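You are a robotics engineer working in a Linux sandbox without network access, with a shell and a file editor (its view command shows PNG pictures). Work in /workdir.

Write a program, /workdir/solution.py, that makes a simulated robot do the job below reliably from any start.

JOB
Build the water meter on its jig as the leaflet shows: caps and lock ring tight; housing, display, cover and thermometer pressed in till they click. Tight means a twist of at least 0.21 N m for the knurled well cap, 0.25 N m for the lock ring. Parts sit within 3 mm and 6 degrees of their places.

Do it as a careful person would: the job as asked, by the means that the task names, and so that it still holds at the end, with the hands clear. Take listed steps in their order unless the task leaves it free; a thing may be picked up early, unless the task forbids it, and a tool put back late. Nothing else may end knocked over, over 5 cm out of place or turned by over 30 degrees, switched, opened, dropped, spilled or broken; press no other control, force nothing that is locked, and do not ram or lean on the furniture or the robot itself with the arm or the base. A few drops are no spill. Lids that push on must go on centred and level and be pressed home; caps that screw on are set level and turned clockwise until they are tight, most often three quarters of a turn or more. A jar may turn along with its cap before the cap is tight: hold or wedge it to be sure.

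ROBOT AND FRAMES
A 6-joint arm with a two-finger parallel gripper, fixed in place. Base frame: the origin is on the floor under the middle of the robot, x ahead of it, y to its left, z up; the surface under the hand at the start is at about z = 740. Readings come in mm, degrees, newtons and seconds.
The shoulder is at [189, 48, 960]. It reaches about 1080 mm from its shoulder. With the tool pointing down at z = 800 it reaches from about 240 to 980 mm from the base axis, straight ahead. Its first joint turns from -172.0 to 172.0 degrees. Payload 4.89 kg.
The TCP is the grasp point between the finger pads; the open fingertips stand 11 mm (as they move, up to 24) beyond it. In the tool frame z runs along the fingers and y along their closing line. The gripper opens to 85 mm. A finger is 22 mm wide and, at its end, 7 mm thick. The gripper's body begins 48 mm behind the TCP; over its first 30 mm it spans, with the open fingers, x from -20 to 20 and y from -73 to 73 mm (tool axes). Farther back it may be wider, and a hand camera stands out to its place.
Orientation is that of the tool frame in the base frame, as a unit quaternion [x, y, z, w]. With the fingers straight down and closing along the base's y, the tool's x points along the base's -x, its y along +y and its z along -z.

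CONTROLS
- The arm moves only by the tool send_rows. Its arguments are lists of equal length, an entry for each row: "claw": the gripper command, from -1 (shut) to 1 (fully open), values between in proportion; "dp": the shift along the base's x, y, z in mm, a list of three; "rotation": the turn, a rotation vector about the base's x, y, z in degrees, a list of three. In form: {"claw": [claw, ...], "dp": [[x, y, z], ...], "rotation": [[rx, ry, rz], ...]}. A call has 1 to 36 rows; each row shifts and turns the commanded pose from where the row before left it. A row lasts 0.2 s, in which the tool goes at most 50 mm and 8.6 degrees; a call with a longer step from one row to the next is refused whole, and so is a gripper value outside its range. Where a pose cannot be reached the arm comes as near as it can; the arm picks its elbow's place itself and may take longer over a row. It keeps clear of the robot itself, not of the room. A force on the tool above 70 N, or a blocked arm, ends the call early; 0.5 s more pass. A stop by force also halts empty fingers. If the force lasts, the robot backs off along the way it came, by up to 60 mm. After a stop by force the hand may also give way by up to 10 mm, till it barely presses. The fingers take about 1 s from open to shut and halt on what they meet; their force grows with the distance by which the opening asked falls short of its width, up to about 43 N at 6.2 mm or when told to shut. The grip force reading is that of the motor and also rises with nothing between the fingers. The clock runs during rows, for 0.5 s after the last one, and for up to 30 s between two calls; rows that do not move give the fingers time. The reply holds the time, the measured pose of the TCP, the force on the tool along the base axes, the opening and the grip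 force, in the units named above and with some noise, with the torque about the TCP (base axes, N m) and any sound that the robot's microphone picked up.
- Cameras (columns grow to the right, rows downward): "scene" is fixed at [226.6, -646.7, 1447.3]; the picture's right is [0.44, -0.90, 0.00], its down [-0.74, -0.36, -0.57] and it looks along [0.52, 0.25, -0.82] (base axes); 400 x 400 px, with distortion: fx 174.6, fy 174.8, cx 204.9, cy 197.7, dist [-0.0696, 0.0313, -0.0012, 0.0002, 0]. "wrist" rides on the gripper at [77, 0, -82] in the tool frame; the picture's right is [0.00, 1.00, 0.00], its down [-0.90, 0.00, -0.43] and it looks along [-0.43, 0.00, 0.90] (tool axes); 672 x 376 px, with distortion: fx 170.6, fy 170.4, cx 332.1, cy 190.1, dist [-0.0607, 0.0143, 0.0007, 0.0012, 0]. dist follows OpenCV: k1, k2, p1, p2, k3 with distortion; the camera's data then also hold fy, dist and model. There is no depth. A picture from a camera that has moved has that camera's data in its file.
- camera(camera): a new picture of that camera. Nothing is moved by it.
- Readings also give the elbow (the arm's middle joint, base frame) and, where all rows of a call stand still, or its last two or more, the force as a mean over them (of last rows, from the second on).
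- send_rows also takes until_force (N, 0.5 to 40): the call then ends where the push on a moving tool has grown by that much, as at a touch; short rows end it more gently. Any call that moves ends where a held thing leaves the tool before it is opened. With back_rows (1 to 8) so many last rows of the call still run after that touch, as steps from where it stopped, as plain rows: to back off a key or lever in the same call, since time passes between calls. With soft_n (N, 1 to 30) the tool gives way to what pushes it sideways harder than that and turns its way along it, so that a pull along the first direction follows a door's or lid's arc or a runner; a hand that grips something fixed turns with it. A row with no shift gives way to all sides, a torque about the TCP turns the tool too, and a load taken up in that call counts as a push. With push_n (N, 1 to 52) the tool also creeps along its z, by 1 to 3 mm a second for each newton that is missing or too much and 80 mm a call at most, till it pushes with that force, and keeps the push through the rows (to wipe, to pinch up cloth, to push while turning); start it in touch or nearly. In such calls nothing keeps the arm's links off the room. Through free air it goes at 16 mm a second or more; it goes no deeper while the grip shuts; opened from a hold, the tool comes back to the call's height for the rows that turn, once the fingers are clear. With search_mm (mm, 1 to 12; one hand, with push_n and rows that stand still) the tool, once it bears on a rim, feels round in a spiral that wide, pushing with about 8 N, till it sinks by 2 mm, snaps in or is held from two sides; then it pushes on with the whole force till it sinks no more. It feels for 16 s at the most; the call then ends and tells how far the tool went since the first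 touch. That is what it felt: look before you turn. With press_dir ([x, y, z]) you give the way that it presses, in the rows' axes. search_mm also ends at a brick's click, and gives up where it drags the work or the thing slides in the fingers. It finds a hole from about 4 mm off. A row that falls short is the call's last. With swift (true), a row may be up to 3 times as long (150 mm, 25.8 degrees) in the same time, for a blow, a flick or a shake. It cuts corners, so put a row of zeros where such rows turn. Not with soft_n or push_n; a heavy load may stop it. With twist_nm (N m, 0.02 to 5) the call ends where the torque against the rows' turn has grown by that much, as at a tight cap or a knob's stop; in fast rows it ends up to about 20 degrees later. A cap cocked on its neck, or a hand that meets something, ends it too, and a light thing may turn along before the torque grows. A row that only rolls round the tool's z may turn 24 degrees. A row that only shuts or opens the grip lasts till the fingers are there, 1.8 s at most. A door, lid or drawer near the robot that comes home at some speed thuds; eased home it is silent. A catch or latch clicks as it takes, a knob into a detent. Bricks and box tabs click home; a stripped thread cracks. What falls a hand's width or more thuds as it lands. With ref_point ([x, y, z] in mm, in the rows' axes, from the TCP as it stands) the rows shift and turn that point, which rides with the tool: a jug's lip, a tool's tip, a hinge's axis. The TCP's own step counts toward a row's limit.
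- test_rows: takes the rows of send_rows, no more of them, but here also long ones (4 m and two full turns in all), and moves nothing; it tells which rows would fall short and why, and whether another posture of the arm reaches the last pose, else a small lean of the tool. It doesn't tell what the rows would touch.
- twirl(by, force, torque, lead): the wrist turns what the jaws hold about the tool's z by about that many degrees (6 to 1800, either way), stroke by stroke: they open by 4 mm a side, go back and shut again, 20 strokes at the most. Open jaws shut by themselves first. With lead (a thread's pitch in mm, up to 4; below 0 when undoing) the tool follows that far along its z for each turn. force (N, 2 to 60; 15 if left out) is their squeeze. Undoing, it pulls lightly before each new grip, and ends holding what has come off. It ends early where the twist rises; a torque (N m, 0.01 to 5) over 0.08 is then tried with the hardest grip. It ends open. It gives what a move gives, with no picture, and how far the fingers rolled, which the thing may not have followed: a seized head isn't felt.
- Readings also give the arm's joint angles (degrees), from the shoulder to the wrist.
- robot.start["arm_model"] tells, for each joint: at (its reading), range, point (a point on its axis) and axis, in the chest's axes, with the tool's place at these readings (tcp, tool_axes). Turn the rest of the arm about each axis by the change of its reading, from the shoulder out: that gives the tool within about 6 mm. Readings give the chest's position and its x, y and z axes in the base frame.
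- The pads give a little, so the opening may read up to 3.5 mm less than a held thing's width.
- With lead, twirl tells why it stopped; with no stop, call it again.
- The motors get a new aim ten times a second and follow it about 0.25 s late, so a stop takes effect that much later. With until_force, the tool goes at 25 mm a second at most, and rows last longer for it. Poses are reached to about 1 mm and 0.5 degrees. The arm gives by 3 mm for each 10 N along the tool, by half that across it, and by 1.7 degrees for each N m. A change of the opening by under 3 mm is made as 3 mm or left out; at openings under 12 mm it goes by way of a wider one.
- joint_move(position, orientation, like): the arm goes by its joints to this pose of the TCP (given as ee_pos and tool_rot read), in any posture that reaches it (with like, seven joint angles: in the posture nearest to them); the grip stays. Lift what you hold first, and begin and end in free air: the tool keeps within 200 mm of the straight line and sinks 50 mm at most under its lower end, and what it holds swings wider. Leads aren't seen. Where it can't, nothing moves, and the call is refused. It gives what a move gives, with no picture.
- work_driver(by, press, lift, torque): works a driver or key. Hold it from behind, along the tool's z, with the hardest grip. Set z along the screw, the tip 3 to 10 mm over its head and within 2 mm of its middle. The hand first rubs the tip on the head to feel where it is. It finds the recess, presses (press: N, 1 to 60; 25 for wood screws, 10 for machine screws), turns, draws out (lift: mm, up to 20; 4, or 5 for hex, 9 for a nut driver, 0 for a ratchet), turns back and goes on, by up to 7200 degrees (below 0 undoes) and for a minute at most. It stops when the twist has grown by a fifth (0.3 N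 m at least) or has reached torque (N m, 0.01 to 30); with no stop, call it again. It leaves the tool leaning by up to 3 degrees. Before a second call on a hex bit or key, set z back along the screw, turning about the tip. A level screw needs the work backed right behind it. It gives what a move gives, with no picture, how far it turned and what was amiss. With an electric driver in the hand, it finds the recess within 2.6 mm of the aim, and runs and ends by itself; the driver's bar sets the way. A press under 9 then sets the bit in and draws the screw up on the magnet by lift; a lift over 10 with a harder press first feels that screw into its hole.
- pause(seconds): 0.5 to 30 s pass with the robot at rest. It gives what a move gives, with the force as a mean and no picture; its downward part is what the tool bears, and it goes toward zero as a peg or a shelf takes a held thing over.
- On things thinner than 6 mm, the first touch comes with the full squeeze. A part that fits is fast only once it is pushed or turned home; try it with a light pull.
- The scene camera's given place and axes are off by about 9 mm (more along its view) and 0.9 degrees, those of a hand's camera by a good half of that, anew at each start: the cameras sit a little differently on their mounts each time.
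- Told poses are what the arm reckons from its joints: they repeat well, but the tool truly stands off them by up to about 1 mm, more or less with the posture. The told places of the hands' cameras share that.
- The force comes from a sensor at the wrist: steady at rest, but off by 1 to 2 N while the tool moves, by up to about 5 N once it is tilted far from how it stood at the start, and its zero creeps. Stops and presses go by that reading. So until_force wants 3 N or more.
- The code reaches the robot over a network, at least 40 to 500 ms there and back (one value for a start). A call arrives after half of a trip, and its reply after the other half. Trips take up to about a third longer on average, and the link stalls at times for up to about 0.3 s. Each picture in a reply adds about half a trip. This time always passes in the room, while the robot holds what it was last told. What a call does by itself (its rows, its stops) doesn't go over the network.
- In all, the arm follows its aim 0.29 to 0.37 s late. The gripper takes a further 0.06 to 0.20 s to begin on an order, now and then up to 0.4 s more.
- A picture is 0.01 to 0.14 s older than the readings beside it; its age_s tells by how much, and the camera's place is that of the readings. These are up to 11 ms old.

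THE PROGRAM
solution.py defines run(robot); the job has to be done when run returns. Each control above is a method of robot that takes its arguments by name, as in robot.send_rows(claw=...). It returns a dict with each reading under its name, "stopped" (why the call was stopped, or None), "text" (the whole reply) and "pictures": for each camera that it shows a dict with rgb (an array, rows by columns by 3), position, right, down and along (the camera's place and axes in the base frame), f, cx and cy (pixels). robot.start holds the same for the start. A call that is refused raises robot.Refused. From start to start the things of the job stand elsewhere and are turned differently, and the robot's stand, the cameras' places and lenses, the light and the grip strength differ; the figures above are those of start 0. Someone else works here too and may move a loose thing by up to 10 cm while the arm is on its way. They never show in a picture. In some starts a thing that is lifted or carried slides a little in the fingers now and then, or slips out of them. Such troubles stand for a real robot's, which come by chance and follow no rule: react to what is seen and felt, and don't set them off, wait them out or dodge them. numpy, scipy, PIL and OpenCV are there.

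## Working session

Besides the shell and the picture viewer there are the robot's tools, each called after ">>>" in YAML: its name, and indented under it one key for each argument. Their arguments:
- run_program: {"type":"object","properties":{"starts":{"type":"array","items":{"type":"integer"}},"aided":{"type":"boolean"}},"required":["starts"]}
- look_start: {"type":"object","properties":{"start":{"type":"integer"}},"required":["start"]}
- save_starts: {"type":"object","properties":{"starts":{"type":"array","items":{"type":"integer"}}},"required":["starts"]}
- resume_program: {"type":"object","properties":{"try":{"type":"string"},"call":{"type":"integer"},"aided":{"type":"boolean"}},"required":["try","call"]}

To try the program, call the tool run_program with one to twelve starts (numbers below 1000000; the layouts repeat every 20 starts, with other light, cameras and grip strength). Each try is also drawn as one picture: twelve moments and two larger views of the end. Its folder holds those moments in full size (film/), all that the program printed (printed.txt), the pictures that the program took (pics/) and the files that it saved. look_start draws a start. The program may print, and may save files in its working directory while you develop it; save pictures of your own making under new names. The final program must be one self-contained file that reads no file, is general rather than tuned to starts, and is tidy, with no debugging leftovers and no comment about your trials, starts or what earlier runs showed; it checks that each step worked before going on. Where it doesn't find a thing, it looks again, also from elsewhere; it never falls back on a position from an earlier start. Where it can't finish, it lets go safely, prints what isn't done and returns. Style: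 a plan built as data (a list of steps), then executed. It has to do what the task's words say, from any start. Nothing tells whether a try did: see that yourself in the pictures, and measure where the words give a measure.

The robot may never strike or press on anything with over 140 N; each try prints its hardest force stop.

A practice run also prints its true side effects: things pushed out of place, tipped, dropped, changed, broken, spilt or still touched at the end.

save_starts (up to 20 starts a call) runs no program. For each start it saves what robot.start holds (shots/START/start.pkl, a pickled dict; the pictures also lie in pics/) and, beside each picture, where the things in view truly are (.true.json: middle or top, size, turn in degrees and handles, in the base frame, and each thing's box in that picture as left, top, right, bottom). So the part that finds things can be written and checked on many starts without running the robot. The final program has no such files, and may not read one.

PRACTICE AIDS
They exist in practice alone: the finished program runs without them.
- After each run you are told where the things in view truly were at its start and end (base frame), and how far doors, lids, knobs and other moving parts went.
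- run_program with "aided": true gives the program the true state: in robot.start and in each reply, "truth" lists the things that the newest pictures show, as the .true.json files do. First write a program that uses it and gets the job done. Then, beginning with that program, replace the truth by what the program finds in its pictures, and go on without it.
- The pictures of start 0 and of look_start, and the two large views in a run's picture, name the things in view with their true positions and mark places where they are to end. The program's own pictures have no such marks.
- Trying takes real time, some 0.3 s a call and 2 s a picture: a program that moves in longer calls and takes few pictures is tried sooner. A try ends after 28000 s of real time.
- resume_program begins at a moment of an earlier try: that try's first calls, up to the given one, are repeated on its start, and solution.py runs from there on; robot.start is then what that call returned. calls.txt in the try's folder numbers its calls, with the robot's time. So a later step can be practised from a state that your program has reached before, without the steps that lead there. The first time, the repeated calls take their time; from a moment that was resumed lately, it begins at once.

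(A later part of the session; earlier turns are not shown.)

```bash
cd /workdir; ls dev dev/src; wc -l dev/src/*.py
```

```text
dev:
S.py
__pycache__
a.png
b.png
ba.py
bench_test.py
build.sh
c.png
cal.pkl
cal_20.pk
cal_40.pk
cal_60.pk
collect.py
dl.py
e1.py
e2.py
e3.py
e4.py
e5.py
e6.py
ed.py
leaf0.png
leaf1.png
leaf2.png
meas.py
o1.txt
o2.txt
pics.py
rb.py
rv.py
s.png
scene_0.pk
scene_1.pk
scene_11.pk
scene_12.pk
scene_13.pk
scene_14.pk
scene_15.pk
scene_17.pk
scene_19.pk
scene_3.pk
scene_4.pk
scene_5.pk
scene_7.pk
scene_8.pk
sheet.py
src
src_ctx2
st1.py
st2.py
t1.py
t10.py
t11.py
t12.py
t13.py
t14.py
t15.py
t2.py
t3.py
t4.py
t5.py
t6.py
t7.py
t8.py
t9.py
tr.py
tune.py
tv.sh
vt.py
w0.png
w1.png
x1.py
xp.py

dev/src:
a_geometry.py
b_models.py
c_vision.py
d_scene.py
e_arm.py
f_grasps.py
g_fitter.py
h_plan.py
  229 dev/src/a_geometry.py
  143 dev/src/b_models.py
  255 dev/src/c_vision.py
  214 dev/src/d_scene.py
  123 dev/src/e_arm.py
  106 dev/src/f_grasps.py
  391 dev/src/g_fitter.py
   41 dev/src/h_plan.py
 1502 total
```

```bash
cd /workdir/dev/src; cat a_geometry.py b_models.py
```

```text
"""Builds the water meter on its jig, step by step as the leaflet shows.

Every thing is a model of a few cylinders and boxes. The models are fitted to the edges in
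the wrist camera's pictures, which gives the camera's true mount, the place of each part, how
it lies in the fingers and whether it sits. Units are mm, degrees and newtons.
"""
from contextlib import suppress
from dataclasses import dataclass
from functools import cached_property, lru_cache
from itertools import product
from typing import NamedTuple

import cv2
import numpy as np
from scipy.ndimage import maximum_filter
from scipy.spatial.transform import Rotation

X, Y, Z = np.eye(3)
BENCH_Z = 740.0
BENCH_HALF = (540, 320)


class Trouble(Exception):
    """A step did not work out."""


class OutOfReach(Trouble):
    """The arm cannot take a pose."""


# ---------------------------------------------------------------- poses and shapes

def unit(v):
    return v / (np.linalg.norm(v, axis=-1, keepdims=True) + 1e-12)


def wrap(angle, period=360):
    return (angle + period / 2) % period - period / 2


def heading(v):
    return np.degrees(np.arctan2(v[1], v[0]))


def turn(vector):
    return Rotation.from_rotvec(vector, degrees=True).as_matrix()


def turn_of(matrix):
    return Rotation.from_matrix(matrix).as_rotvec(degrees=True)


def angle_between(a, b):
    return np.degrees(np.arccos(np.clip(unit(a) @ unit(b), -1, 1)))


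class Pose:
    """A place p and an orientation R; calling it maps points into the parent frame."""

    def __init__(self, p=(0, 0, 0), R=None, yaw=0):
        self.p = np.array(p, float)
        self.R = turn(Z * yaw) if R is None else R

    def __call__(self, points):
        return np.asarray(points) @ self.R.T + self.p

    def __matmul__(self, other):
        return Pose(self(other.p), self.R @ other.R)

    def __sub__(self, shift):
        return Pose(self.p - shift, self.R)

    def __add__(self, shift):
        return Pose(self.p + shift, self.R)

    @cached_property
    def inverse(self):
        return Pose(-self.p @ self.R, self.R.T)

    @property
    def yaw(self):
        return heading(self.R[:, 0])

    @property
    def tilt(self):
        return angle_between(self.R[:, 2], Z)

    def turned(self, vector, about):
        return Pose(about + turn(vector) @ (self.p - about), turn(vector) @ self.R)


class Solid(NamedTuple):
    """An upright cylinder (half = radius) or box (half = half sides), perhaps hollow.

    Paints name the colours of its top and its side. `edges` tells which of its edges show
    well: t(op), b(ottom), s(ides) and the h(ole's rim).
    """
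    half: tuple
    z: tuple
    top: str = ""
    side: str = ""
    edges: str = "tbsh"
    hole: tuple = ()
    at: tuple = (0, 0)


@lru_cache(maxsize=None)
def loop(half, step):
    """Points round a circle or rectangle, with their outward normals."""
    if len(half) == 1:
        a = np.linspace(0, 2 * np.pi, max(12, int(2 * np.pi * half[0] / step)), endpoint=False)
        normals = np.c_[np.cos(a), np.sin(a), 0 * a]
        return normals * half[0], normals
    points, normals = [], []
    for k, sign in product((0, 1), (-1, 1)):
        for s in spaced(-half[1 - k], half[1 - k], step):
            normals.append(sign * (X, Y)[k])
            points.append(normals[-1] * half[k] + s * (Y, X)[k])
    return np.array(points), np.array(normals)


def spaced(low, high, step):
    count = max(1, round((high - low) / step))
    return low + (np.arange(count) + 0.5) * (high - low) / count


def inside(half, xy):
    if len(half) == 1:
        return np.linalg.norm(xy, axis=-1) < half[0]
    return (np.abs(xy) < half).all(-1)


def slab(start, way, low, high):
    way = np.where(np.abs(way) < 1e-9, 1e-9, way)
    a, b = (low - start) / way, (high - start) / way
    return np.minimum(a, b), np.maximum(a, b)


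def passage(half, start, way):
    """Where rays enter and leave an endless upright cylinder or box."""
    if len(half) == 2:
        enter, leave = slab(start, way, -np.array(half), np.array(half))
        return enter.max(1), leave.min(1)
    a, b = (way * way).sum(1) + 1e-12, (start * way).sum(1)
    root = np.sqrt(np.maximum(b * b - a * ((start * start).sum(1) - half[0] ** 2), 0))
    return (-b - root) / a, (-b + root) / a


def hidden(solids, points, eye):
    """Which points the solids hide from the eye."""
    way = unit(eye - points)
    result = np.zeros(len(points), bool)
    for solid in solids:
        start = points[:, :2] - solid.at
        enter, leave = passage(solid.half, start, way[:, :2])
        low, high = slab(points[:, 2], way[:, 2], *solid.z)
        enter, leave = np.maximum(np.maximum(enter, low), 0), np.minimum(leave, high)
        depth = leave - enter
        if solid.hole:
            hole_in, hole_out = passage(solid.hole, start, way[:, :2])
            depth -= np.maximum(np.minimum(leave, hole_out) - np.maximum(enter, hole_in), 0)
        result |= depth > 0.3
    return result


def outline(solids, eye, step):
    """Points on the edges that the eye sees, with the edges' directions."""
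    points, ways = [], []
    for solid in solids:
        middle = np.array([*solid.at, 0])
        for key, half, z in (("t", solid.half, solid.z[1]), ("b", solid.half, solid.z[0]),
                             ("h", solid.hole, solid.z[1])):
            if half and key in solid.edges:
                rim, normals = loop(half, step)
                points.append(rim + middle + Z * z)
                ways.append(normals[:, (1, 0, 2)] * (-1, 1, 0))
        if "s" not in solid.edges:
            continue
        if len(solid.half) == 2:
            feet = np.array(list(product((-1, 1), (-1, 1), (0,)))) * (*solid.half, 0)
        else:
            to_eye = (eye - middle)[:2]
            spread = np.arccos(min(1, solid.half[0] / (np.linalg.norm(to_eye) + 1e-9)))
            a = np.arctan2(to_eye[1], to_eye[0]) + np.array([-spread, spread])
            feet = np.c_[np.cos(a), np.sin(a), 0 * a] * solid.half[0]
        steep = np.linalg.norm(unit(eye - middle)[:2])
        if steep > 0.2:
            for z in spaced(*solid.z, step / steep):
                points.append(feet + middle + Z * z)
                ways.append(np.tile(Z, (len(feet), 1)))
    points, ways = np.vstack(points), np.vstack(ways)
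    seen = ~hidden(solids, points, eye)
    return points[seen], ways[seen]


@lru_cache(maxsize=None)
def skin(solids, step):
    """Points on the tops and sides of solids, with their normals and paints."""
    points, normals, paints = [], [], []
    for solid in solids:
        middle = np.array([*solid.at, 0])
        rim, outward = loop(solid.half, step)
        for z in spaced(*solid.z, step):
            points.append(rim + middle + Z * z)
            normals.append(outward)
            paints += [solid.side] * len(rim)
        inner = solid.hole[0] if solid.hole else 0
        for inset in spaced(0, min(solid.half) - min(solid.hole or (inner,)), step):
            ring = loop(tuple(h - inset for h in solid.half), step)[0]
            points.append(ring + middle + Z * solid.z[1])
            normals.append(np.tile(Z, (len(ring), 1)))
            paints += [solid.top] * len(ring)
    return np.vstack(points), np.vstack(normals), np.array(paints)


def distance(solids, points):
    """How far each point lies outside the solids (negative within)."""
    result = np.full(points.shape[:-1], np.inf)
    for solid in solids:
        xy = points[..., :2] - solid.at
        if len(solid.half) == 1:
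            sideways = np.linalg.norm(xy, axis=-1, keepdims=True) - solid.half[0]
        else:
            sideways = np.abs(xy) - solid.half
        upward = np.abs(points[..., 2:] - np.mean(solid.z)) - (solid.z[1] - solid.z[0]) / 2
        gap = np.concatenate([sideways, upward], -1)
        result = np.minimum(result, np.linalg.norm(np.maximum(gap, 0), axis=-1) + np.minimum(gap.max(-1), 0))
    return result


# ---------------------------------------------------------------- the things

class Hold(NamedTuple):
    """Where the pads can take a part: how high over its foot, and how wide it is there.

    They close along the part's y, unless `turn` turns the hand away from that.
    """
    level: float
    width: float
    turn: tuple = (0, 0, 0)


ALONG_X, ENDWISE = (0, 0, -90), (90, 0, 0)
ON_SIDE, ON_END, UPSIDE_DOWN = (0, 90, 0), (90, 0, 0), (180, 0, 0)


@dataclass(frozen=True)
class Kind:
    """A kind of thing: its solids (origin under its middle), the first being its telltale top."""
    name: str
    solids: tuple
    holds: tuple = ()           # the best first
    period: int = 0             # turn after which its shape is the same; 0 for a round thing
    marks: tuple = ()           # spots on its top that its print leaves brighter than their opposites
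    stand: Solid = None         # what its tray has for it to stand on
    topples: tuple = (ON_SIDE, UPSIDE_DOWN)     # turns into the other ways in which it can rest
    stands: bool = True         # whether it stays upright on its foot

    @cached_property
    def height(self):
        return max(s.z[1] for s in self.solids)

    @cached_property
    def radius(self):
        return max(np.linalg.norm(s.half) + np.linalg.norm(s.at) for s in self.solids)

    def points(self, step=1.2):
        return skin(self.solids, step)[0]

    def resting(self, topple):
        """Its pose on level ground after that turn, with its middle over the origin."""
        pose = Pose(R=turn(topple))
        return pose - (*pose(Z * self.height / 2)[:2], pose(self.points())[:, 2].min())


def both(solid):
    return solid, solid._replace(at=tuple(-np.array(solid.at)))


JIG = Kind("meter body jig", (
    Solid((104.3, 49.5), (0, 13.8), "light", edges="t"),
    Solid((24.3,), (14, 62.3), "brass", "brass", "th", (21,)),
    *both(Solid((11,), (40, 52), edges="h", hole=(8.3,), at=(56, 0))),
    Solid((7.9,), (40, 56.2), edges="th", hole=(3.8,), at=(81, 0)),
    *both(Solid((4.7, 19.7), (14, 44.3), edges="t", at=(33, 0))),
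    *both(Solid((13, 13), (14, 42), "brass", "brass", "", at=(56, 0))),
    *both(Solid((35, 12), (18, 40), "brass", edges="", at=(68, 0))),
), period=360)
WHITE_TRAY = Kind("head parts tray", (
    Solid((135, 130), (0, 11), edges="t", hole=(132, 127)),
    Solid((132, 127), (0, 4), "light", edges="")), period=180)
DARK_TRAY = Kind("wet parts tray", (
    Solid((135, 130), (0, 11), edges="t", hole=(132, 127)),
    Solid((132, 127), (0, 4), "dark", edges="")), period=180)
HOLDER = Kind("thermometer holder", (Solid((7,), (0, 13), "grey", "grey", hole=(3.5,)),), topples=())
LEAFLET = Kind("leaflet", (Solid((212, 150), (-3, 0), "light", edges="t", at=(0, 150)),), period=360)
LEAFLET_LEAN = 63

STRAINER = Kind("mesh strainer", (Solid((7.5,), (0, 37.5), "grey", "dark", "ts"),),
                (Hold(32, 14.7), Hold(25, 14.7), Hold(15, 14.7), Hold(19, 37.5, ENDWISE)))
CARTRIDGE = Kind("non-return cartridge", (
    Solid((7.4,), (26.5, 37.7), "blue", "blue"), Solid((7.4,), (0, 26.5), "", "grey", "bs")), STRAINER.holds)
CAP = Kind("knurled well cap", (Solid((15.1,), (0, 22.4), "brass", "brass"),),
           (Hold(12, 30.6), Hold(17, 30.6), Hold(11.2, 22.4, ENDWISE)))
CHAMBER = Kind("measuring chamber", (Solid((19.4,), (0, 38), "light", "grey", hole=(16.3,)),),
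               (Hold(34.5, 38.4), Hold(22, 38.4), Hold(19, 38, ENDWISE)))
IMPELLER = Kind("impeller", (
    Solid((5.9,), (0, 44.3), "orange", "orange", "ts"), Solid((3.5,), (44.3, 53.5), "orange", "orange", "ts"),
    Solid((15,), (0, 20), edges="")), (Hold(39, 12), Hold(34, 12)), topples=((0, 105, 0),))
SEAL = Kind("bowl seal", (Solid((24.9,), (0, 5), "green", "green", hole=(20,)),), (Hold(5, 49.6),),
            stand=Solid((24,), (-10, 0)), topples=())
MAGNET = Kind("drive magnet", (Solid((9,), (0, 9), "dark", "dark", hole=(4.6,)),),
              (Hold(5.5, 17.2), Hold(4.5, 17.2)), topples=(ON_SIDE,))
BELL = Kind("sealing bell", (
    Solid((13.3,), (12.5, 30.5), "grey", "grey", "tbs"), Solid((22,), (5, 12.5), "grey", "grey", "ts"),
    Solid((25,), (0, 5), "grey", "grey")), (Hold(19, 26.9), Hold(25, 26.9), Hold(2.5, 50)), topples=((0, 111, 0), UPSIDE_DOWN))
LOCK_RING = Kind("lock ring", (Solid((29.3,), (0, 24), "brass", "brass", hole=(22.5,)),),
                 (Hold(14, 58.4), Hold(20, 58.4)))
SHIELD = Kind("shield ring", (Solid((16.7,), (0, 12.3), "grey", "grey", hole=(14.5,)),),
              (Hold(6, 33.4), Hold(10, 33.4)), topples=(ON_SIDE,))
HOUSING = Kind("head housing", (
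    Solid((29, 39), (0, 16.2), "blue", "blue", hole=(26.5, 36.5)),
    Solid((26.5, 36.5), (0, 4), edges="h", hole=(17.5,)),
    *both(Solid((9.6,), (4, 15.5), "blue", edges="th", hole=(7.75,), at=(0, 27.5))),
    *both(Solid((3.3,), (4, 31), "", "blue", "s", at=(21.5, 0))),
    *both(Solid((1.8,), (31, 38), edges="", at=(21.5, 0)))),
    (Hold(6, 58, ALONG_X), Hold(12, 58, ALONG_X), Hold(12, 78)), 180, topples=(ON_SIDE, ON_END))
CELL = Kind("lithium cell", (
    Solid((7,), (21, 24), "purple", "purple", "ts"), Solid((7,), (16.4, 21), "", "grey", "bs"),
    Solid((7,), (0, 16.4), "", "purple", "bs")),
    (Hold(18.5, 14.3), Hold(21.5, 14.3), Hold(15, 14.3), Hold(9, 14.3), Hold(12, 24.5, ENDWISE)))
BOARD = Kind("meter circuit board", (
    Solid((25.4, 34), (0, 2), "red", "red", "t"),
    Solid((16, 8.7), (2, 11), "dark", "dark", hole=(13.5, 5.9))),
    (Hold(8.5, 16.8),), 180, stand=Solid((25, 34), (-14, 0)), topples=())
DISPLAY = Kind("display block", (
    Solid((22, 15), (9, 17), "pale", "grey"), Solid((13, 5.5), (0, 9), edges=""),
    Solid((18.8, 11), (17, 17.01), edges="t")),
    (Hold(10, 29.9), Hold(14, 29.9), Hold(13, 44, ALONG_X)),
    180, ((4.4, -1), (4.4, 0), (4.4, 1), (-9.7, 1.3)), topples=((37, 0, 0), ON_END, UPSIDE_DOWN))
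COVER = Kind("head cover", (
    Solid((29, 39), (0, 40), "dark", "dark", "tbs"), Solid((19.7, 12.8), (40, 40.1), edges="t")),
    (Hold(18, 58, ALONG_X), Hold(29, 58, ALONG_X), Hold(24, 78)),
    180, ((-12, 26), (-6, 26), (0, 26), (6, 26), (12, 26)), topples=(ON_SIDE, ON_END))
THERMOMETER = Kind("plug-in thermometer", (
    Solid((7,), (18.8, 37.5), "yellow", "yellow"), Solid((7,), (16, 18.8), "", "dark", "bs"),
    Solid((7,), (12.5, 16), "", "yellow", "bs"), Solid((2.7,), (0, 12.5), "", "grey", "s")),
    (Hold(28, 14), Hold(32, 14), Hold(23, 14), Hold(17, 14), Hold(5, 5.4)), topples=(ON_SIDE,), stands=False)


def tip_depth(width):
    """How far the fingertips stand beyond the TCP; the linkage swings them out as they shut."""
    return 24.5 - 57 + np.sqrt(57 ** 2 - (width / 2 - 5.5) ** 2)


def hand_solids(width):
    """The gripper and its camera in the tool frame, whose z runs along the fingers."""
    tip, gap = tip_depth(width), width / 2
    return (*both(Solid((11, 3.5), (tip - 38, tip), at=(0, gap + 3.5))),
            *both(Solid((11, 7), (tip - 38, tip - 17), at=(0, gap + 7))),
            *both(Solid((19, 15), (tip - 75, tip - 38), at=(0, gap + 14))),
            Solid((20, gap + 31), (-80, -48)),
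            Solid((47,), (-230, -70)),
            Solid((25, 50), (-112, -68), at=(77, 0)))


@lru_cache(maxsize=None)
def hand_points(width):
    solids = hand_solids(width)
    tips = [(x, side * (width / 2 + y), tip_depth(width)) for x, side, y in product((-11, 11), (-1, 1), (0, 7))]
    return np.vstack([tips, skin(solids[:2], 2.5)[0], skin(solids[2:], 6)[0]])
```

```bash
cd /workdir/dev/src; cat c_vision.py d_scene.py
```

```text
# ---------------------------------------------------------------- pictures

# Colour names as ranges of hue (degrees), saturation and brightness.
PAINTS = {
    "brass": ((15, 60), (0.2, 1), (0.1, 1)), "orange": ((0, 28), (0.55, 1), (0.25, 1)),
    "red": ((-25, 12), (0.3, 1), (0.2, 1)), "yellow": ((38, 68), (0.45, 1), (0.3, 1)),
    "green": ((105, 165), (0.3, 1), (0.15, 1)), "blue": ((208, 242), (0.55, 1), (0.15, 1)),
    "purple": ((255, 320), (0.2, 1), (0.15, 1)), "pale": ((0, 360), (0, 0.3), (0.5, 1)),
    "light": ((0, 360), (0, 0.25), (0.4, 1)), "grey": ((0, 360), (0, 0.33), (0.15, 1)),
    "dark": ((0, 360), (0, 1), (0, 0.4)), "mat": ((190, 230), (0.27, 1), (0.15, 1)),
}


class Slack(NamedTuple):
    """How far a fit may plausibly shift and turn a pose, along its frame's axes."""
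    shift: tuple
    turn: tuple
    axes: np.ndarray = np.eye(3)


STANDING = Slack((5, 5, 0), (0, 0, 10))
LOOSE = Slack((5, 5, 3), (15, 15, 15))


class Camera:
    """The correction to a camera's told pose, shared by all its pictures."""

    def __init__(self):
        self.mount = Pose()


class View:
    """One picture, with the hand's pose and opening if the fingers show in it."""

    def __init__(self, picture, camera, hand=None, width=85):
        axes = np.array([picture["right"], picture["down"], picture["along"]], float).T
        self.told = Pose(picture["position"], Rotation.from_matrix(axes).as_matrix())
        self.focal = np.array([picture["f"], picture.get("fy", picture["f"])])
        self.centre = np.array([picture["cx"], picture["cy"]])
        self.dist = picture.get("dist", np.zeros(5))
        self.camera, self.hand, self.width = camera, hand, width
        self.rgb = cv2.GaussianBlur(np.asarray(picture["rgb"], np.float32) / 255, (0, 0), 0.6)
        self.paints = {}

    @property
    def pose(self):
        return self.told @ self.camera.mount

    def project(self, points):
        q = self.pose.inverse(points)
        xy = q[..., :2] / np.maximum(q[..., 2:], 1e-3)
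        x, y = xy[..., 0], xy[..., 1]
        r2 = x * x + y * y
        k1, k2, p1, p2, k3 = self.dist
        radial = 1 + r2 * (k1 + r2 * (k2 + r2 * k3))
        bent = np.stack([x * radial + 2 * p1 * x * y + p2 * (r2 + 2 * x * x),
                         y * radial + 2 * p2 * x * y + p1 * (r2 + 2 * y * y)], -1)
        return np.where(r2[..., None] < 6, bent * self.focal + self.centre, -99)

    def sample(self, image, pixels, how=cv2.INTER_LINEAR):
        pixels = np.asarray(pixels, np.float32)
        if pixels.ndim == 2:
            return self.sample(image, pixels[:, None], how)[:, 0]
        return cv2.remap(image, pixels, None, how)

    @cached_property
    def clear(self):
        """One where the picture shows the room, zero on the hand and along the border."""
        mask = np.zeros(self.rgb.shape[:2], np.uint8)
        mask[3:-3, 3:-3] = 1
        for solid in hand_solids(self.width)[:-2] if self.hand else ():
            pixels = self.project(self.hand(skin((solid,), 4)[0]))
            if (pixels[:, 0] > -99).any():
                hull = cv2.convexHull(pixels[pixels[:, 0] > -99].astype(np.int32))
                cv2.fillPoly(mask, [hull], 0)
                cv2.polylines(mask, [hull], True, 0, 6)
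        return mask.astype(np.float32)

    @cached_property
    def grain(self):
        """The usual difference between neighbouring pixels."""
        return 0.004 + np.median(np.linalg.norm(np.diff(self.rgb[:200], axis=1), axis=2))

    def shows(self, points):
        return self.sample(self.clear, self.project(points)) > 0.99

    def paint(self, name):
        """For each pixel, how well (0 to 1) it has the named colour."""
        if name not in self.paints:
            hue, saturation, value = cv2.split(cv2.cvtColor(self.rgb, cv2.COLOR_RGB2HSV))
            hues, saturations, values = PAINTS[name]
            misses = [(np.abs(wrap(hue - np.mean(hues))) - (hues[1] - hues[0]) / 2) / 10,
                      (saturations[0] - saturation) / 0.1, (saturation - saturations[1]) / 0.1,
                      (values[0] - value) / 0.1, (value - values[1]) / 0.1]
            self.paints[name] = np.clip(1 - np.max(misses, 0), 0, 1).astype(np.float32)
        return self.paints[name]

    def edges(self, kind, pose, span, cover=()):
        """Looks up to `span` pixels to both sides of the model's edges for the picture's.

        Gives the edge points, each one's movement in the picture per mm, the offset of the edge
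        found, and how distinct that is. `cover` lists (solids, pose) that may be in front.
        """
        eye = pose.inverse(self.pose.p)
        step = max(np.linalg.norm(eye) / 90, kind.radius / 25)
        points, ways = outline(kind.solids, eye, round(step * 2) / 2)
        points, ways = pose(points), ways @ pose.R.T
        seen = self.shows(points) if len(points) else np.zeros(0, bool)
        for solids, place in cover:
            seen &= ~hidden(solids, place.inverse(points), place.inverse(self.pose.p))
        points, ways = points[seen], ways[seen]
        if not len(points):
            return points, points, np.zeros(0), np.zeros(0)
        pixels = self.project(points)
        slopes = self.project(points[:, None] + 0.1 * np.eye(3)) - pixels[:, None]
        along = unit(np.einsum("nk,nkj->nj", ways, slopes))
        across = along[:, ::-1] * (-1, 1)
        stops = np.arange(-span - 1, span + 1.01, 0.5)
        lines = pixels[:, None] + stops[:, None] * across[:, None]
        left, middle, right = (self.sample(self.rgb, lines + s * along[:, None], cv2.INTER_CUBIC)
                               for s in (-1, 0, 1))
        profile = (left + 2 * middle + right) / 4
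        rise = np.linalg.norm(profile[:, 2:] - profile[:, :-2], axis=2)
        drift = np.linalg.norm(right - left, axis=2)[:, 2:-2] / 2
        before, peak, after = rise[:, :-2], rise[:, 1:-1], rise[:, 2:]
        offsets = stops[2:-2] + 0.25 * (before - after) / np.minimum(before - 2 * peak + after, -1e-9)
        quality = np.maximum(peak ** 2 - drift ** 2, 0) / (peak ** 2 + drift ** 2 + (2.5 * self.grain) ** 2)
        quality *= (peak >= before) & (peak >= after)
        merit = quality * peak ** 0.3 * np.exp(-0.5 * (stops[2:-2] / span) ** 2)
        best = np.arange(len(points)), merit.argmax(1)
        return (points, 10 * np.einsum("nkj,nj->nk", slopes, across),
                np.clip(offsets[best], -span - 1, span + 1), quality[best])

    def colour_match(self, kind, pose, cover=()):
        """For the model's painted points in sight, how well the picture has their colour."""
        points, normals, paints = skin(kind.solids, max(2, round(kind.radius / 6)))
        eye = pose.inverse(self.pose.p)
        facing = (unit(eye - points) * normals).sum(1)
        seen = (paints != "") & (facing > 0.25) & ~hidden(kind.solids, points + 0.2 * normals, eye)
        points = pose(points)
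        seen &= self.shows(points)
        for solids, place in cover:
            seen &= ~hidden(solids, place.inverse(points), place.inverse(self.pose.p))
        return np.concatenate([self.sample(self.paint(name), self.project(points[seen & (paints == name)]))
                               for name in set(paints[seen])] + [np.zeros(0)])


# ---------------------------------------------------------------- fitting models

def robust_solve(jacobian, offsets, quality, sigma, drift, softness):
    """The step that best meets the offsets, given a prior that `drift` is within `sigma`."""
    prior = 1 / np.maximum(sigma, 1e-4) ** 2
    step = np.zeros(len(prior))
    for _ in range(5):
        weight = 3 * quality / (1 + ((offsets - jacobian @ step) / softness) ** 2)
        step = np.linalg.solve((jacobian.T * weight) @ jacobian + np.diag(prior),
                               jacobian.T @ (weight * offsets) - prior * drift)
    return step


def twist_rows(points, slopes, about, axes):
    return np.c_[slopes @ axes, np.radians(np.cross(points - about, slopes)) @ axes]


def fit(kind, pose, views, slack, spans=(3, 2, 1.5, 1), cover=()):
    """Moves a pose until the model's edges lie on those of the pictures."""
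    drift = np.zeros(6)
    for span in spans:
        points, slopes, offsets, quality = map(
            np.concatenate, zip(*(view.edges(kind, pose, span, cover) for view in views)))
        middle = pose(Z * kind.height / 2)
        step = robust_solve(twist_rows(points, slopes, middle, slack.axes), offsets, quality,
                            np.r_[slack.shift, slack.turn], drift, span / 3)
        pose = pose.turned(slack.axes @ step[3:], middle) + slack.axes @ step[:3]
        drift += step
    return pose


def match(kind, pose, views, cover=()):
    """How well (0 to 1) the pictures bear out this pose, by edges and by colours."""
    _, _, offsets, quality = map(np.concatenate, zip(*(v.edges(kind, pose, 1.5, cover) for v in views)))
    colours = np.concatenate([view.colour_match(kind, pose, cover) for view in views])
    if len(offsets) < 10 or len(colours) < 3:
        return 0.0
    return float(np.mean(quality * np.exp(-0.5 * (offsets / 0.7) ** 2)) * colours.mean())


def calibrate(camera, things, views, spans):
    """Fits the camera's mount together with the poses of things that stand on the bench."""
    sigma = np.r_[8, 8, 8, 0.8, 0.8, 0.8, np.tile((9, 9, 0, 0, 0, 9), len(things))]
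    drift = np.r_[camera.mount.p, turn_of(camera.mount.R), np.zeros(6 * len(things))]
    for span in spans:
        rows = []
        for (k, thing), view in product(enumerate(things), views):
            points, slopes, offsets, quality = view.edges(thing.kind, thing.pose, span)
            jacobian = np.zeros((len(points), len(sigma)))
            jacobian[:, :6] = -twist_rows(points, slopes, view.pose.p, view.pose.R)
            jacobian[:, 6 * k + 6:6 * k + 12] = twist_rows(points, slopes, thing.pose.p, np.eye(3))
            rows.append((jacobian, offsets, quality))
        step = robust_solve(*map(np.concatenate, zip(*rows)), sigma, drift, span / 3)
        drift += step
        camera.mount = camera.mount @ Pose(step[:3], turn(step[3:6]))
        for thing, change in zip(things, step[6:].reshape(-1, 6)):
            thing.pose = thing.pose.turned(change[3:], thing.pose.p) + change[:3]


def level_grid(frame, half, step):
    xs, ys = (np.arange(-h, h + step / 2, step) for h in half)
    return frame(np.dstack([*np.meshgrid(xs, ys), np.zeros((len(ys), len(xs)))]))


def face_kernels(solid, yaw, step):
    """Correlation kernels for a solid's top: its rim's directions (doubled angles) and its face."""
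    reach = int(np.linalg.norm(solid.half) / step) + 2
    xy = level_grid(Pose(yaw=-yaw), (reach * step,) * 2, step)[..., :2]
    face = inside(solid.half, xy) & ~(inside(solid.hole, xy) if solid.hole else False)
    rim = np.zeros(face.shape, complex)
    for half in filter(None, (solid.half, solid.hole if "h" in solid.edges else ())):
        points, normals = (a @ turn(Z * yaw).T for a in loop(half, step / 2))
        columns, rows = np.round(points[:, :2] / step + reach).astype(int).T
        np.add.at(rim, (rows, columns), (normals[:, 0] + 1j * normals[:, 1]) ** 2)
    rim /= np.abs(rim).sum()
    return [k.astype(np.float32) for k in (rim.real, rim.imag, face / face.sum())]


def propose(solid, views, frame, half, yaws, count, step=1.5):
    """The likeliest poses, within `half` of a level frame, for a solid's top to be seen at."""
    grid = level_grid(frame + Z * solid.z[1], half, step)
    grid = grid[:len(grid) // 6 * 6, :grid.shape[1] // 6 * 6]
    layers, total = np.zeros((3, *grid.shape[:2]), np.float32), 1e-9
    coarse = cv2.resize(grid, None, fx=1 / 6, fy=1 / 6)
    for view in views:
        pixels, to_eye = view.project(coarse), view.pose.p - coarse
        weight = (100 * unit(to_eye)[..., 2] / np.linalg.norm(to_eye, axis=2)) ** 3
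        weight *= cv2.erode(1.0 * (pixels[..., 0] != -99), np.ones((3, 3)))
        pixels, weight = (cv2.resize(a.astype(np.float32), None, fx=6, fy=6) for a in (pixels, weight))
        weight *= cv2.erode(view.sample(view.clear, pixels), np.ones((3, 3)))
        flat = view.sample(view.rgb, pixels)
        gx, gy = (cv2.Sobel(flat, cv2.CV_32F, *d) / 8 for d in ((1, 0), (0, 1)))
        xx, yy, xy = (cv2.transform(a, np.ones((1, 3))) for a in (gx * gx, gy * gy, gx * gy))
        power = xx + yy + float(2 * view.grain) ** 2
        layers += weight * np.array([(xx - yy) / power, 2 * xy / power, view.sample(view.paint(solid.top), pixels)])
        total += weight
    layers /= total
    scores = []
    for yaw in yaws:
        a, b, colour = (cv2.filter2D(layer, -1, kernel, borderType=cv2.BORDER_CONSTANT)
                        for layer, kernel in zip(layers, face_kernels(solid, yaw, step)))
        scores.append(colour * (0.2 + a + b))
    best, which = np.max(scores, 0), np.argmax(scores, 0)
    peaks = np.argwhere((best == maximum_filter(best, 7)) & (best > 0.05))
    peaks = peaks[np.argsort(-best[tuple(peaks.T)])[:count]]
    return [Pose(grid[i, j] - Z * solid.z[1], yaw=frame.yaw + yaws[which[i, j]]) for i, j in peaks]



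# ---------------------------------------------------------------- the scene

# Matches that settle where a thing is from afar and from near, and that do if nothing is better.
SURE, GOOD, FAIR = 0.5, 0.4, 0.22


@dataclass(eq=False)
class Thing:
    kind: Kind
    pose: Pose = None           # None while it is lost or in the hand
    last_seen: np.ndarray = None
    seated: bool = False

    @property
    def middle(self):
        return self.pose(Z * self.kind.height / 2)

    def lose(self):
        self.pose, self.last_seen = None, self.middle


class Find(NamedTuple):
    score: float
    kind: Kind
    pose: Pose

    @property
    def middle(self):
        return self.pose(Z * self.kind.height / 2)

    def doubted(self, share):
        return self._replace(score=self.score * share)


def best_of(finds):
    return max(finds, key=lambda find: find.score)


class Relief:
    """The heights of things over the bench, on a millimetre grid round the jig."""
    HALF = np.array([700, 500])
    ROOM = (540, 330, 220)      # beyond the bench's ends and back, furniture and walls may be that high

    def __init__(self, frame, things):
        self.frame, self.widened = frame, {}
        self.heights = np.full(2 * self.HALF + 1, BENCH_Z + self.ROOM[2], np.float32)
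        (x, y), (length, depth, _) = self.HALF, self.ROOM
        self.heights[x - length:x + length, :y + depth] = BENCH_Z
        for thing in things:
            points = thing.pose(thing.kind.points())
            np.maximum.at(self.heights, self.cells(points), points[:, 2].astype(np.float32))

    def cells(self, points):
        xy = np.clip(self.frame.inverse(points)[..., :2], -self.HALF, self.HALF) + self.HALF
        return tuple(np.moveaxis(np.round(xy).astype(int), -1, 0))

    def at(self, points, margin):
        """The greatest height within `margin` of each point."""
        if margin not in self.widened:
            shape = cv2.MORPH_ELLIPSE if margin < 10 else cv2.MORPH_RECT
            self.widened[margin] = cv2.dilate(self.heights, cv2.getStructuringElement(shape, (2 * margin + 1,) * 2))
        return self.widened[margin][self.cells(points)]

    def gap(self, points, margin):
        """How far the points could sink before one came within `margin` of a thing's side."""
        return np.min(points[:, 2] - self.at(points, margin))


def nearest_views(views, point, count=4):
    showing = [view for view in views if view.shows(point[None])[0]]
    return sorted(showing, key=lambda view: np.linalg.norm(view.pose.p - point))[:count]


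def best_fit(kind, seeds, views, slack=STANDING):
    poses = [fit(kind, seed, views, slack) for seed in seeds]
    return best_of([Find(0, kind, None)] + [Find(match(kind, pose, views), kind, pose) for pose in poses])


def print_contrast(kind, pose, views):
    """Positive where the print on a part's top lies as this pose has it, negative where reversed."""
    spots = np.c_[kind.marks, np.full(len(kind.marks), kind.height)]
    return np.mean([sign * weight * view.sample(view.rgb, view.project(pose(spots * (sign, sign, 1) + Y * aside)))
                    for view, sign, (aside, weight) in product(views, (1, -1), ((0, 6), (5, -3), (-5, -3)))])


def find_bench(views):
    """A level frame in the middle of the blue mat, with y pointing away from the robot."""
    grid = level_grid(Pose((600, -200, BENCH_Z)), (1000, 1100), 10)
    mat = np.max([view.sample(view.paint("mat") * view.clear, view.project(grid)) for view in views], 0)
    finds = []
    for yaw in range(0, 180, 3):
        xy = level_grid(Pose(yaw=-yaw), (700, 700), 10)[..., :2]
        border = sum(weight * inside(np.add(BENCH_HALF, more), xy) for more, weight in ((0, 1), (-120, -0.6), (60, -0.3)))
        scores = cv2.filter2D(mat, -1, np.float32(border), borderType=cv2.BORDER_CONSTANT)
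        finds.append(Find(scores.max(), None, Pose(grid.reshape(-1, 3)[scores.argmax()], yaw=yaw)))
    bench = best_of(finds).pose
    return bench if bench.R[:, 1] @ bench.p > 0 else bench @ Pose(yaw=180)


def find_jig(views, bench):
    seeds = propose(JIG.solids[0], views, bench, (260, 260), np.arange(-24, 25, 4), 5, 3)
    return best_fit(JIG, seeds, views, Slack((9, 9, 0), (0, 0, 5)))


class Scene:
    """What is known to be on the bench."""

    def __init__(self, bench):
        self.bench = bench
        self.jig = Thing(JIG, bench @ Pose((0, -60, 0)))
        self.trays, self.fixtures, self.parts = [], [], []

    @property
    def frame(self):
        return Pose((*self.jig.pose.p[:2], BENCH_Z), self.jig.pose.R)

    def relief(self, without=None):
        things = (self.jig, *self.trays, *self.fixtures, *self.parts)
        return Relief(self.frame, [thing for thing in things if thing.pose and thing is not without])

    def ground(self, point):
        """The height of the tray, the jig's plate or the bench under a point."""
        floors = [(tray.kind.solids[1], tray.pose) for tray in self.trays] + [(JIG.solids[0], self.jig.pose)]
        return BENCH_Z + sum(floor.z[1] for floor, pose in floors if inside(floor.half, pose.inverse(point)[:2]))

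    def cover(self, point, without=None):
        """The things near a point, which may hide something there."""
        return [(thing.kind.solids, thing.pose) for thing in (self.jig, *self.parts) if thing.pose
                and thing is not without and np.linalg.norm(thing.middle - point) < thing.kind.radius + 70]

    def find_furniture(self, views):
        """Looks for the trays and the leaflet. Tells whether it found them."""
        finds = []
        for kind, side in ((WHITE_TRAY, 1), (DARK_TRAY, -1)):
            top = kind.solids[0]._replace(top=kind.solids[1].top, hole=())
            seeds = propose(top, views, self.frame @ Pose((300 * side, -60, 0)), (270, 230),
                            np.arange(-30, 31, 2), 3, 3)
            finds.append(best_fit(kind, seeds, views))
        seeds = propose(Solid((LEAFLET.solids[0].half[0], 20), (0, 0), "light"), views,
                        self.frame @ Pose((0, 130, 0)), (450, 80), np.arange(-10, 11, 1), 3, 3)
        seeds = [seed @ Pose((0, -20, 0), turn(X * LEAFLET_LEAN)) for seed in seeds]
        leaflet = best_fit(LEAFLET, seeds, views, Slack((20, 9, 0), (0, 0, 3))).pose
        if not leaflet or min(find.score for find in finds) < FAIR / 2:
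            return False
        self.trays = [Thing(find.kind, find.pose) for find in finds]
        self.fixtures = [Thing(LEAFLET, leaflet @ Pose(X * aside)) for aside in (-60, 60)]
        return True

    def is_free(self, kind, pose):
        """Whether a thing could be there without cutting into a known one."""
        points, normals, _ = skin(kind.solids, 3)
        points = pose(points - 2 * normals)
        on_bench = inside(np.subtract(BENCH_HALF, 12), self.bench.inverse(pose.p)[:2])
        return on_bench and all(np.mean(distance(solids, place.inverse(points)) < -0.5) < 0.03
                                for solids, place in self.cover(pose.p) + [
                                    (thing.kind.solids, thing.pose) for thing in self.fixtures if thing.kind is LEAFLET])

    def judged(self, kind, pose, views, slack, without=None):
        """A pose fitted to the pictures nearest to it, with its match."""
        views = nearest_views(views, pose(Z * kind.height / 2))
        if not views:
            return Find(0, kind, pose)
        cover = self.cover(pose.p, without)
        pose = fit(kind, pose, views, slack, cover=cover)
        if kind.marks and pose.tilt < 60 and print_contrast(kind, pose, views) < -0.015:
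            pose = pose @ Pose(yaw=180)
        return Find(match(kind, pose, views, cover) * min(1, 0.6 + 0.2 * len(views)), kind, pose)

    def upright_finds(self, kind, views, frame, half):
        for stand in {0, -kind.stand.z[0] if kind.stand else 0}:
            for seed in propose(kind.solids[0], views, frame + Z * (stand or 3), half,
                                np.arange(0, kind.period or 1, 5), 6):
                seed.p[2] = BENCH_Z + stand if stand else self.ground(seed.p)
                find = self.judged(kind, seed, views, STANDING)
                yield find
                if FAIR / 2 < find.score < (1 if kind.period else SURE):
                    leaning = self.judged(kind, find.pose, views, LOOSE)
                    if leaning.pose.tilt > 3:
                        yield leaning.doubted(0.92 if kind.period else 0.75)

    def toppled_finds(self, kind, views, frame, half):
        for topple in kind.topples:
            resting = kind.resting(topple)
            points = resting(skin(kind.solids[:1], 1.2)[0])
            low, high = points.min(0), points.max(0)
            middle, is_round = (low + high) / 2, topple == UPSIDE_DOWN and not kind.period
            shadow = Solid(tuple((high - low)[:2 - is_round] / 2), (0, middle[2]), kind.solids[0].side)
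            for seed in propose(shadow, views, frame + 3 * Z, half, np.arange(0, 1 if is_round else 180, 10), 5):
                seed.p[2] = self.ground(seed.p)
                for yaw in (0, 180)[:2 - is_round]:
                    find = self.judged(kind, seed @ Pose(yaw=yaw) @ (resting - middle * (1, 1, 0)), views, STANDING)
                    yield self.judged(kind, find.pose, views, Slack((3, 3, 1.5), (5, 5, 8))).doubted(0.8)

    def lost(self, kind):
        return [thing for thing in self.parts if thing.kind is kind and not thing.pose]

    def assign(self, finds, least):
        """Gives the best finds to lost parts of their kinds."""
        for score, kind, pose in sorted(finds, key=lambda find: -find.score):
            if score > least and self.lost(kind) and self.is_free(kind, pose):
                self.lost(kind)[0].pose = pose
                if kind.stand and abs(pose.p[2] + kind.stand.z[0] - BENCH_Z) < 2:
                    self.fixtures.append(Thing(Kind("stand", (kind.stand,)), pose))

    def leads(self, finds, count):
        """The places of the best few finds that lie apart and are not taken."""
        places = []
        for find in sorted(finds, key=lambda find: -find.score):
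            apart = all(np.linalg.norm(find.middle - place) > 25 for place in places)
            if find.score > FAIR / 3 and apart and self.is_free(find.kind, find.pose):
                places.append(find.middle)
        return places[:count]
```

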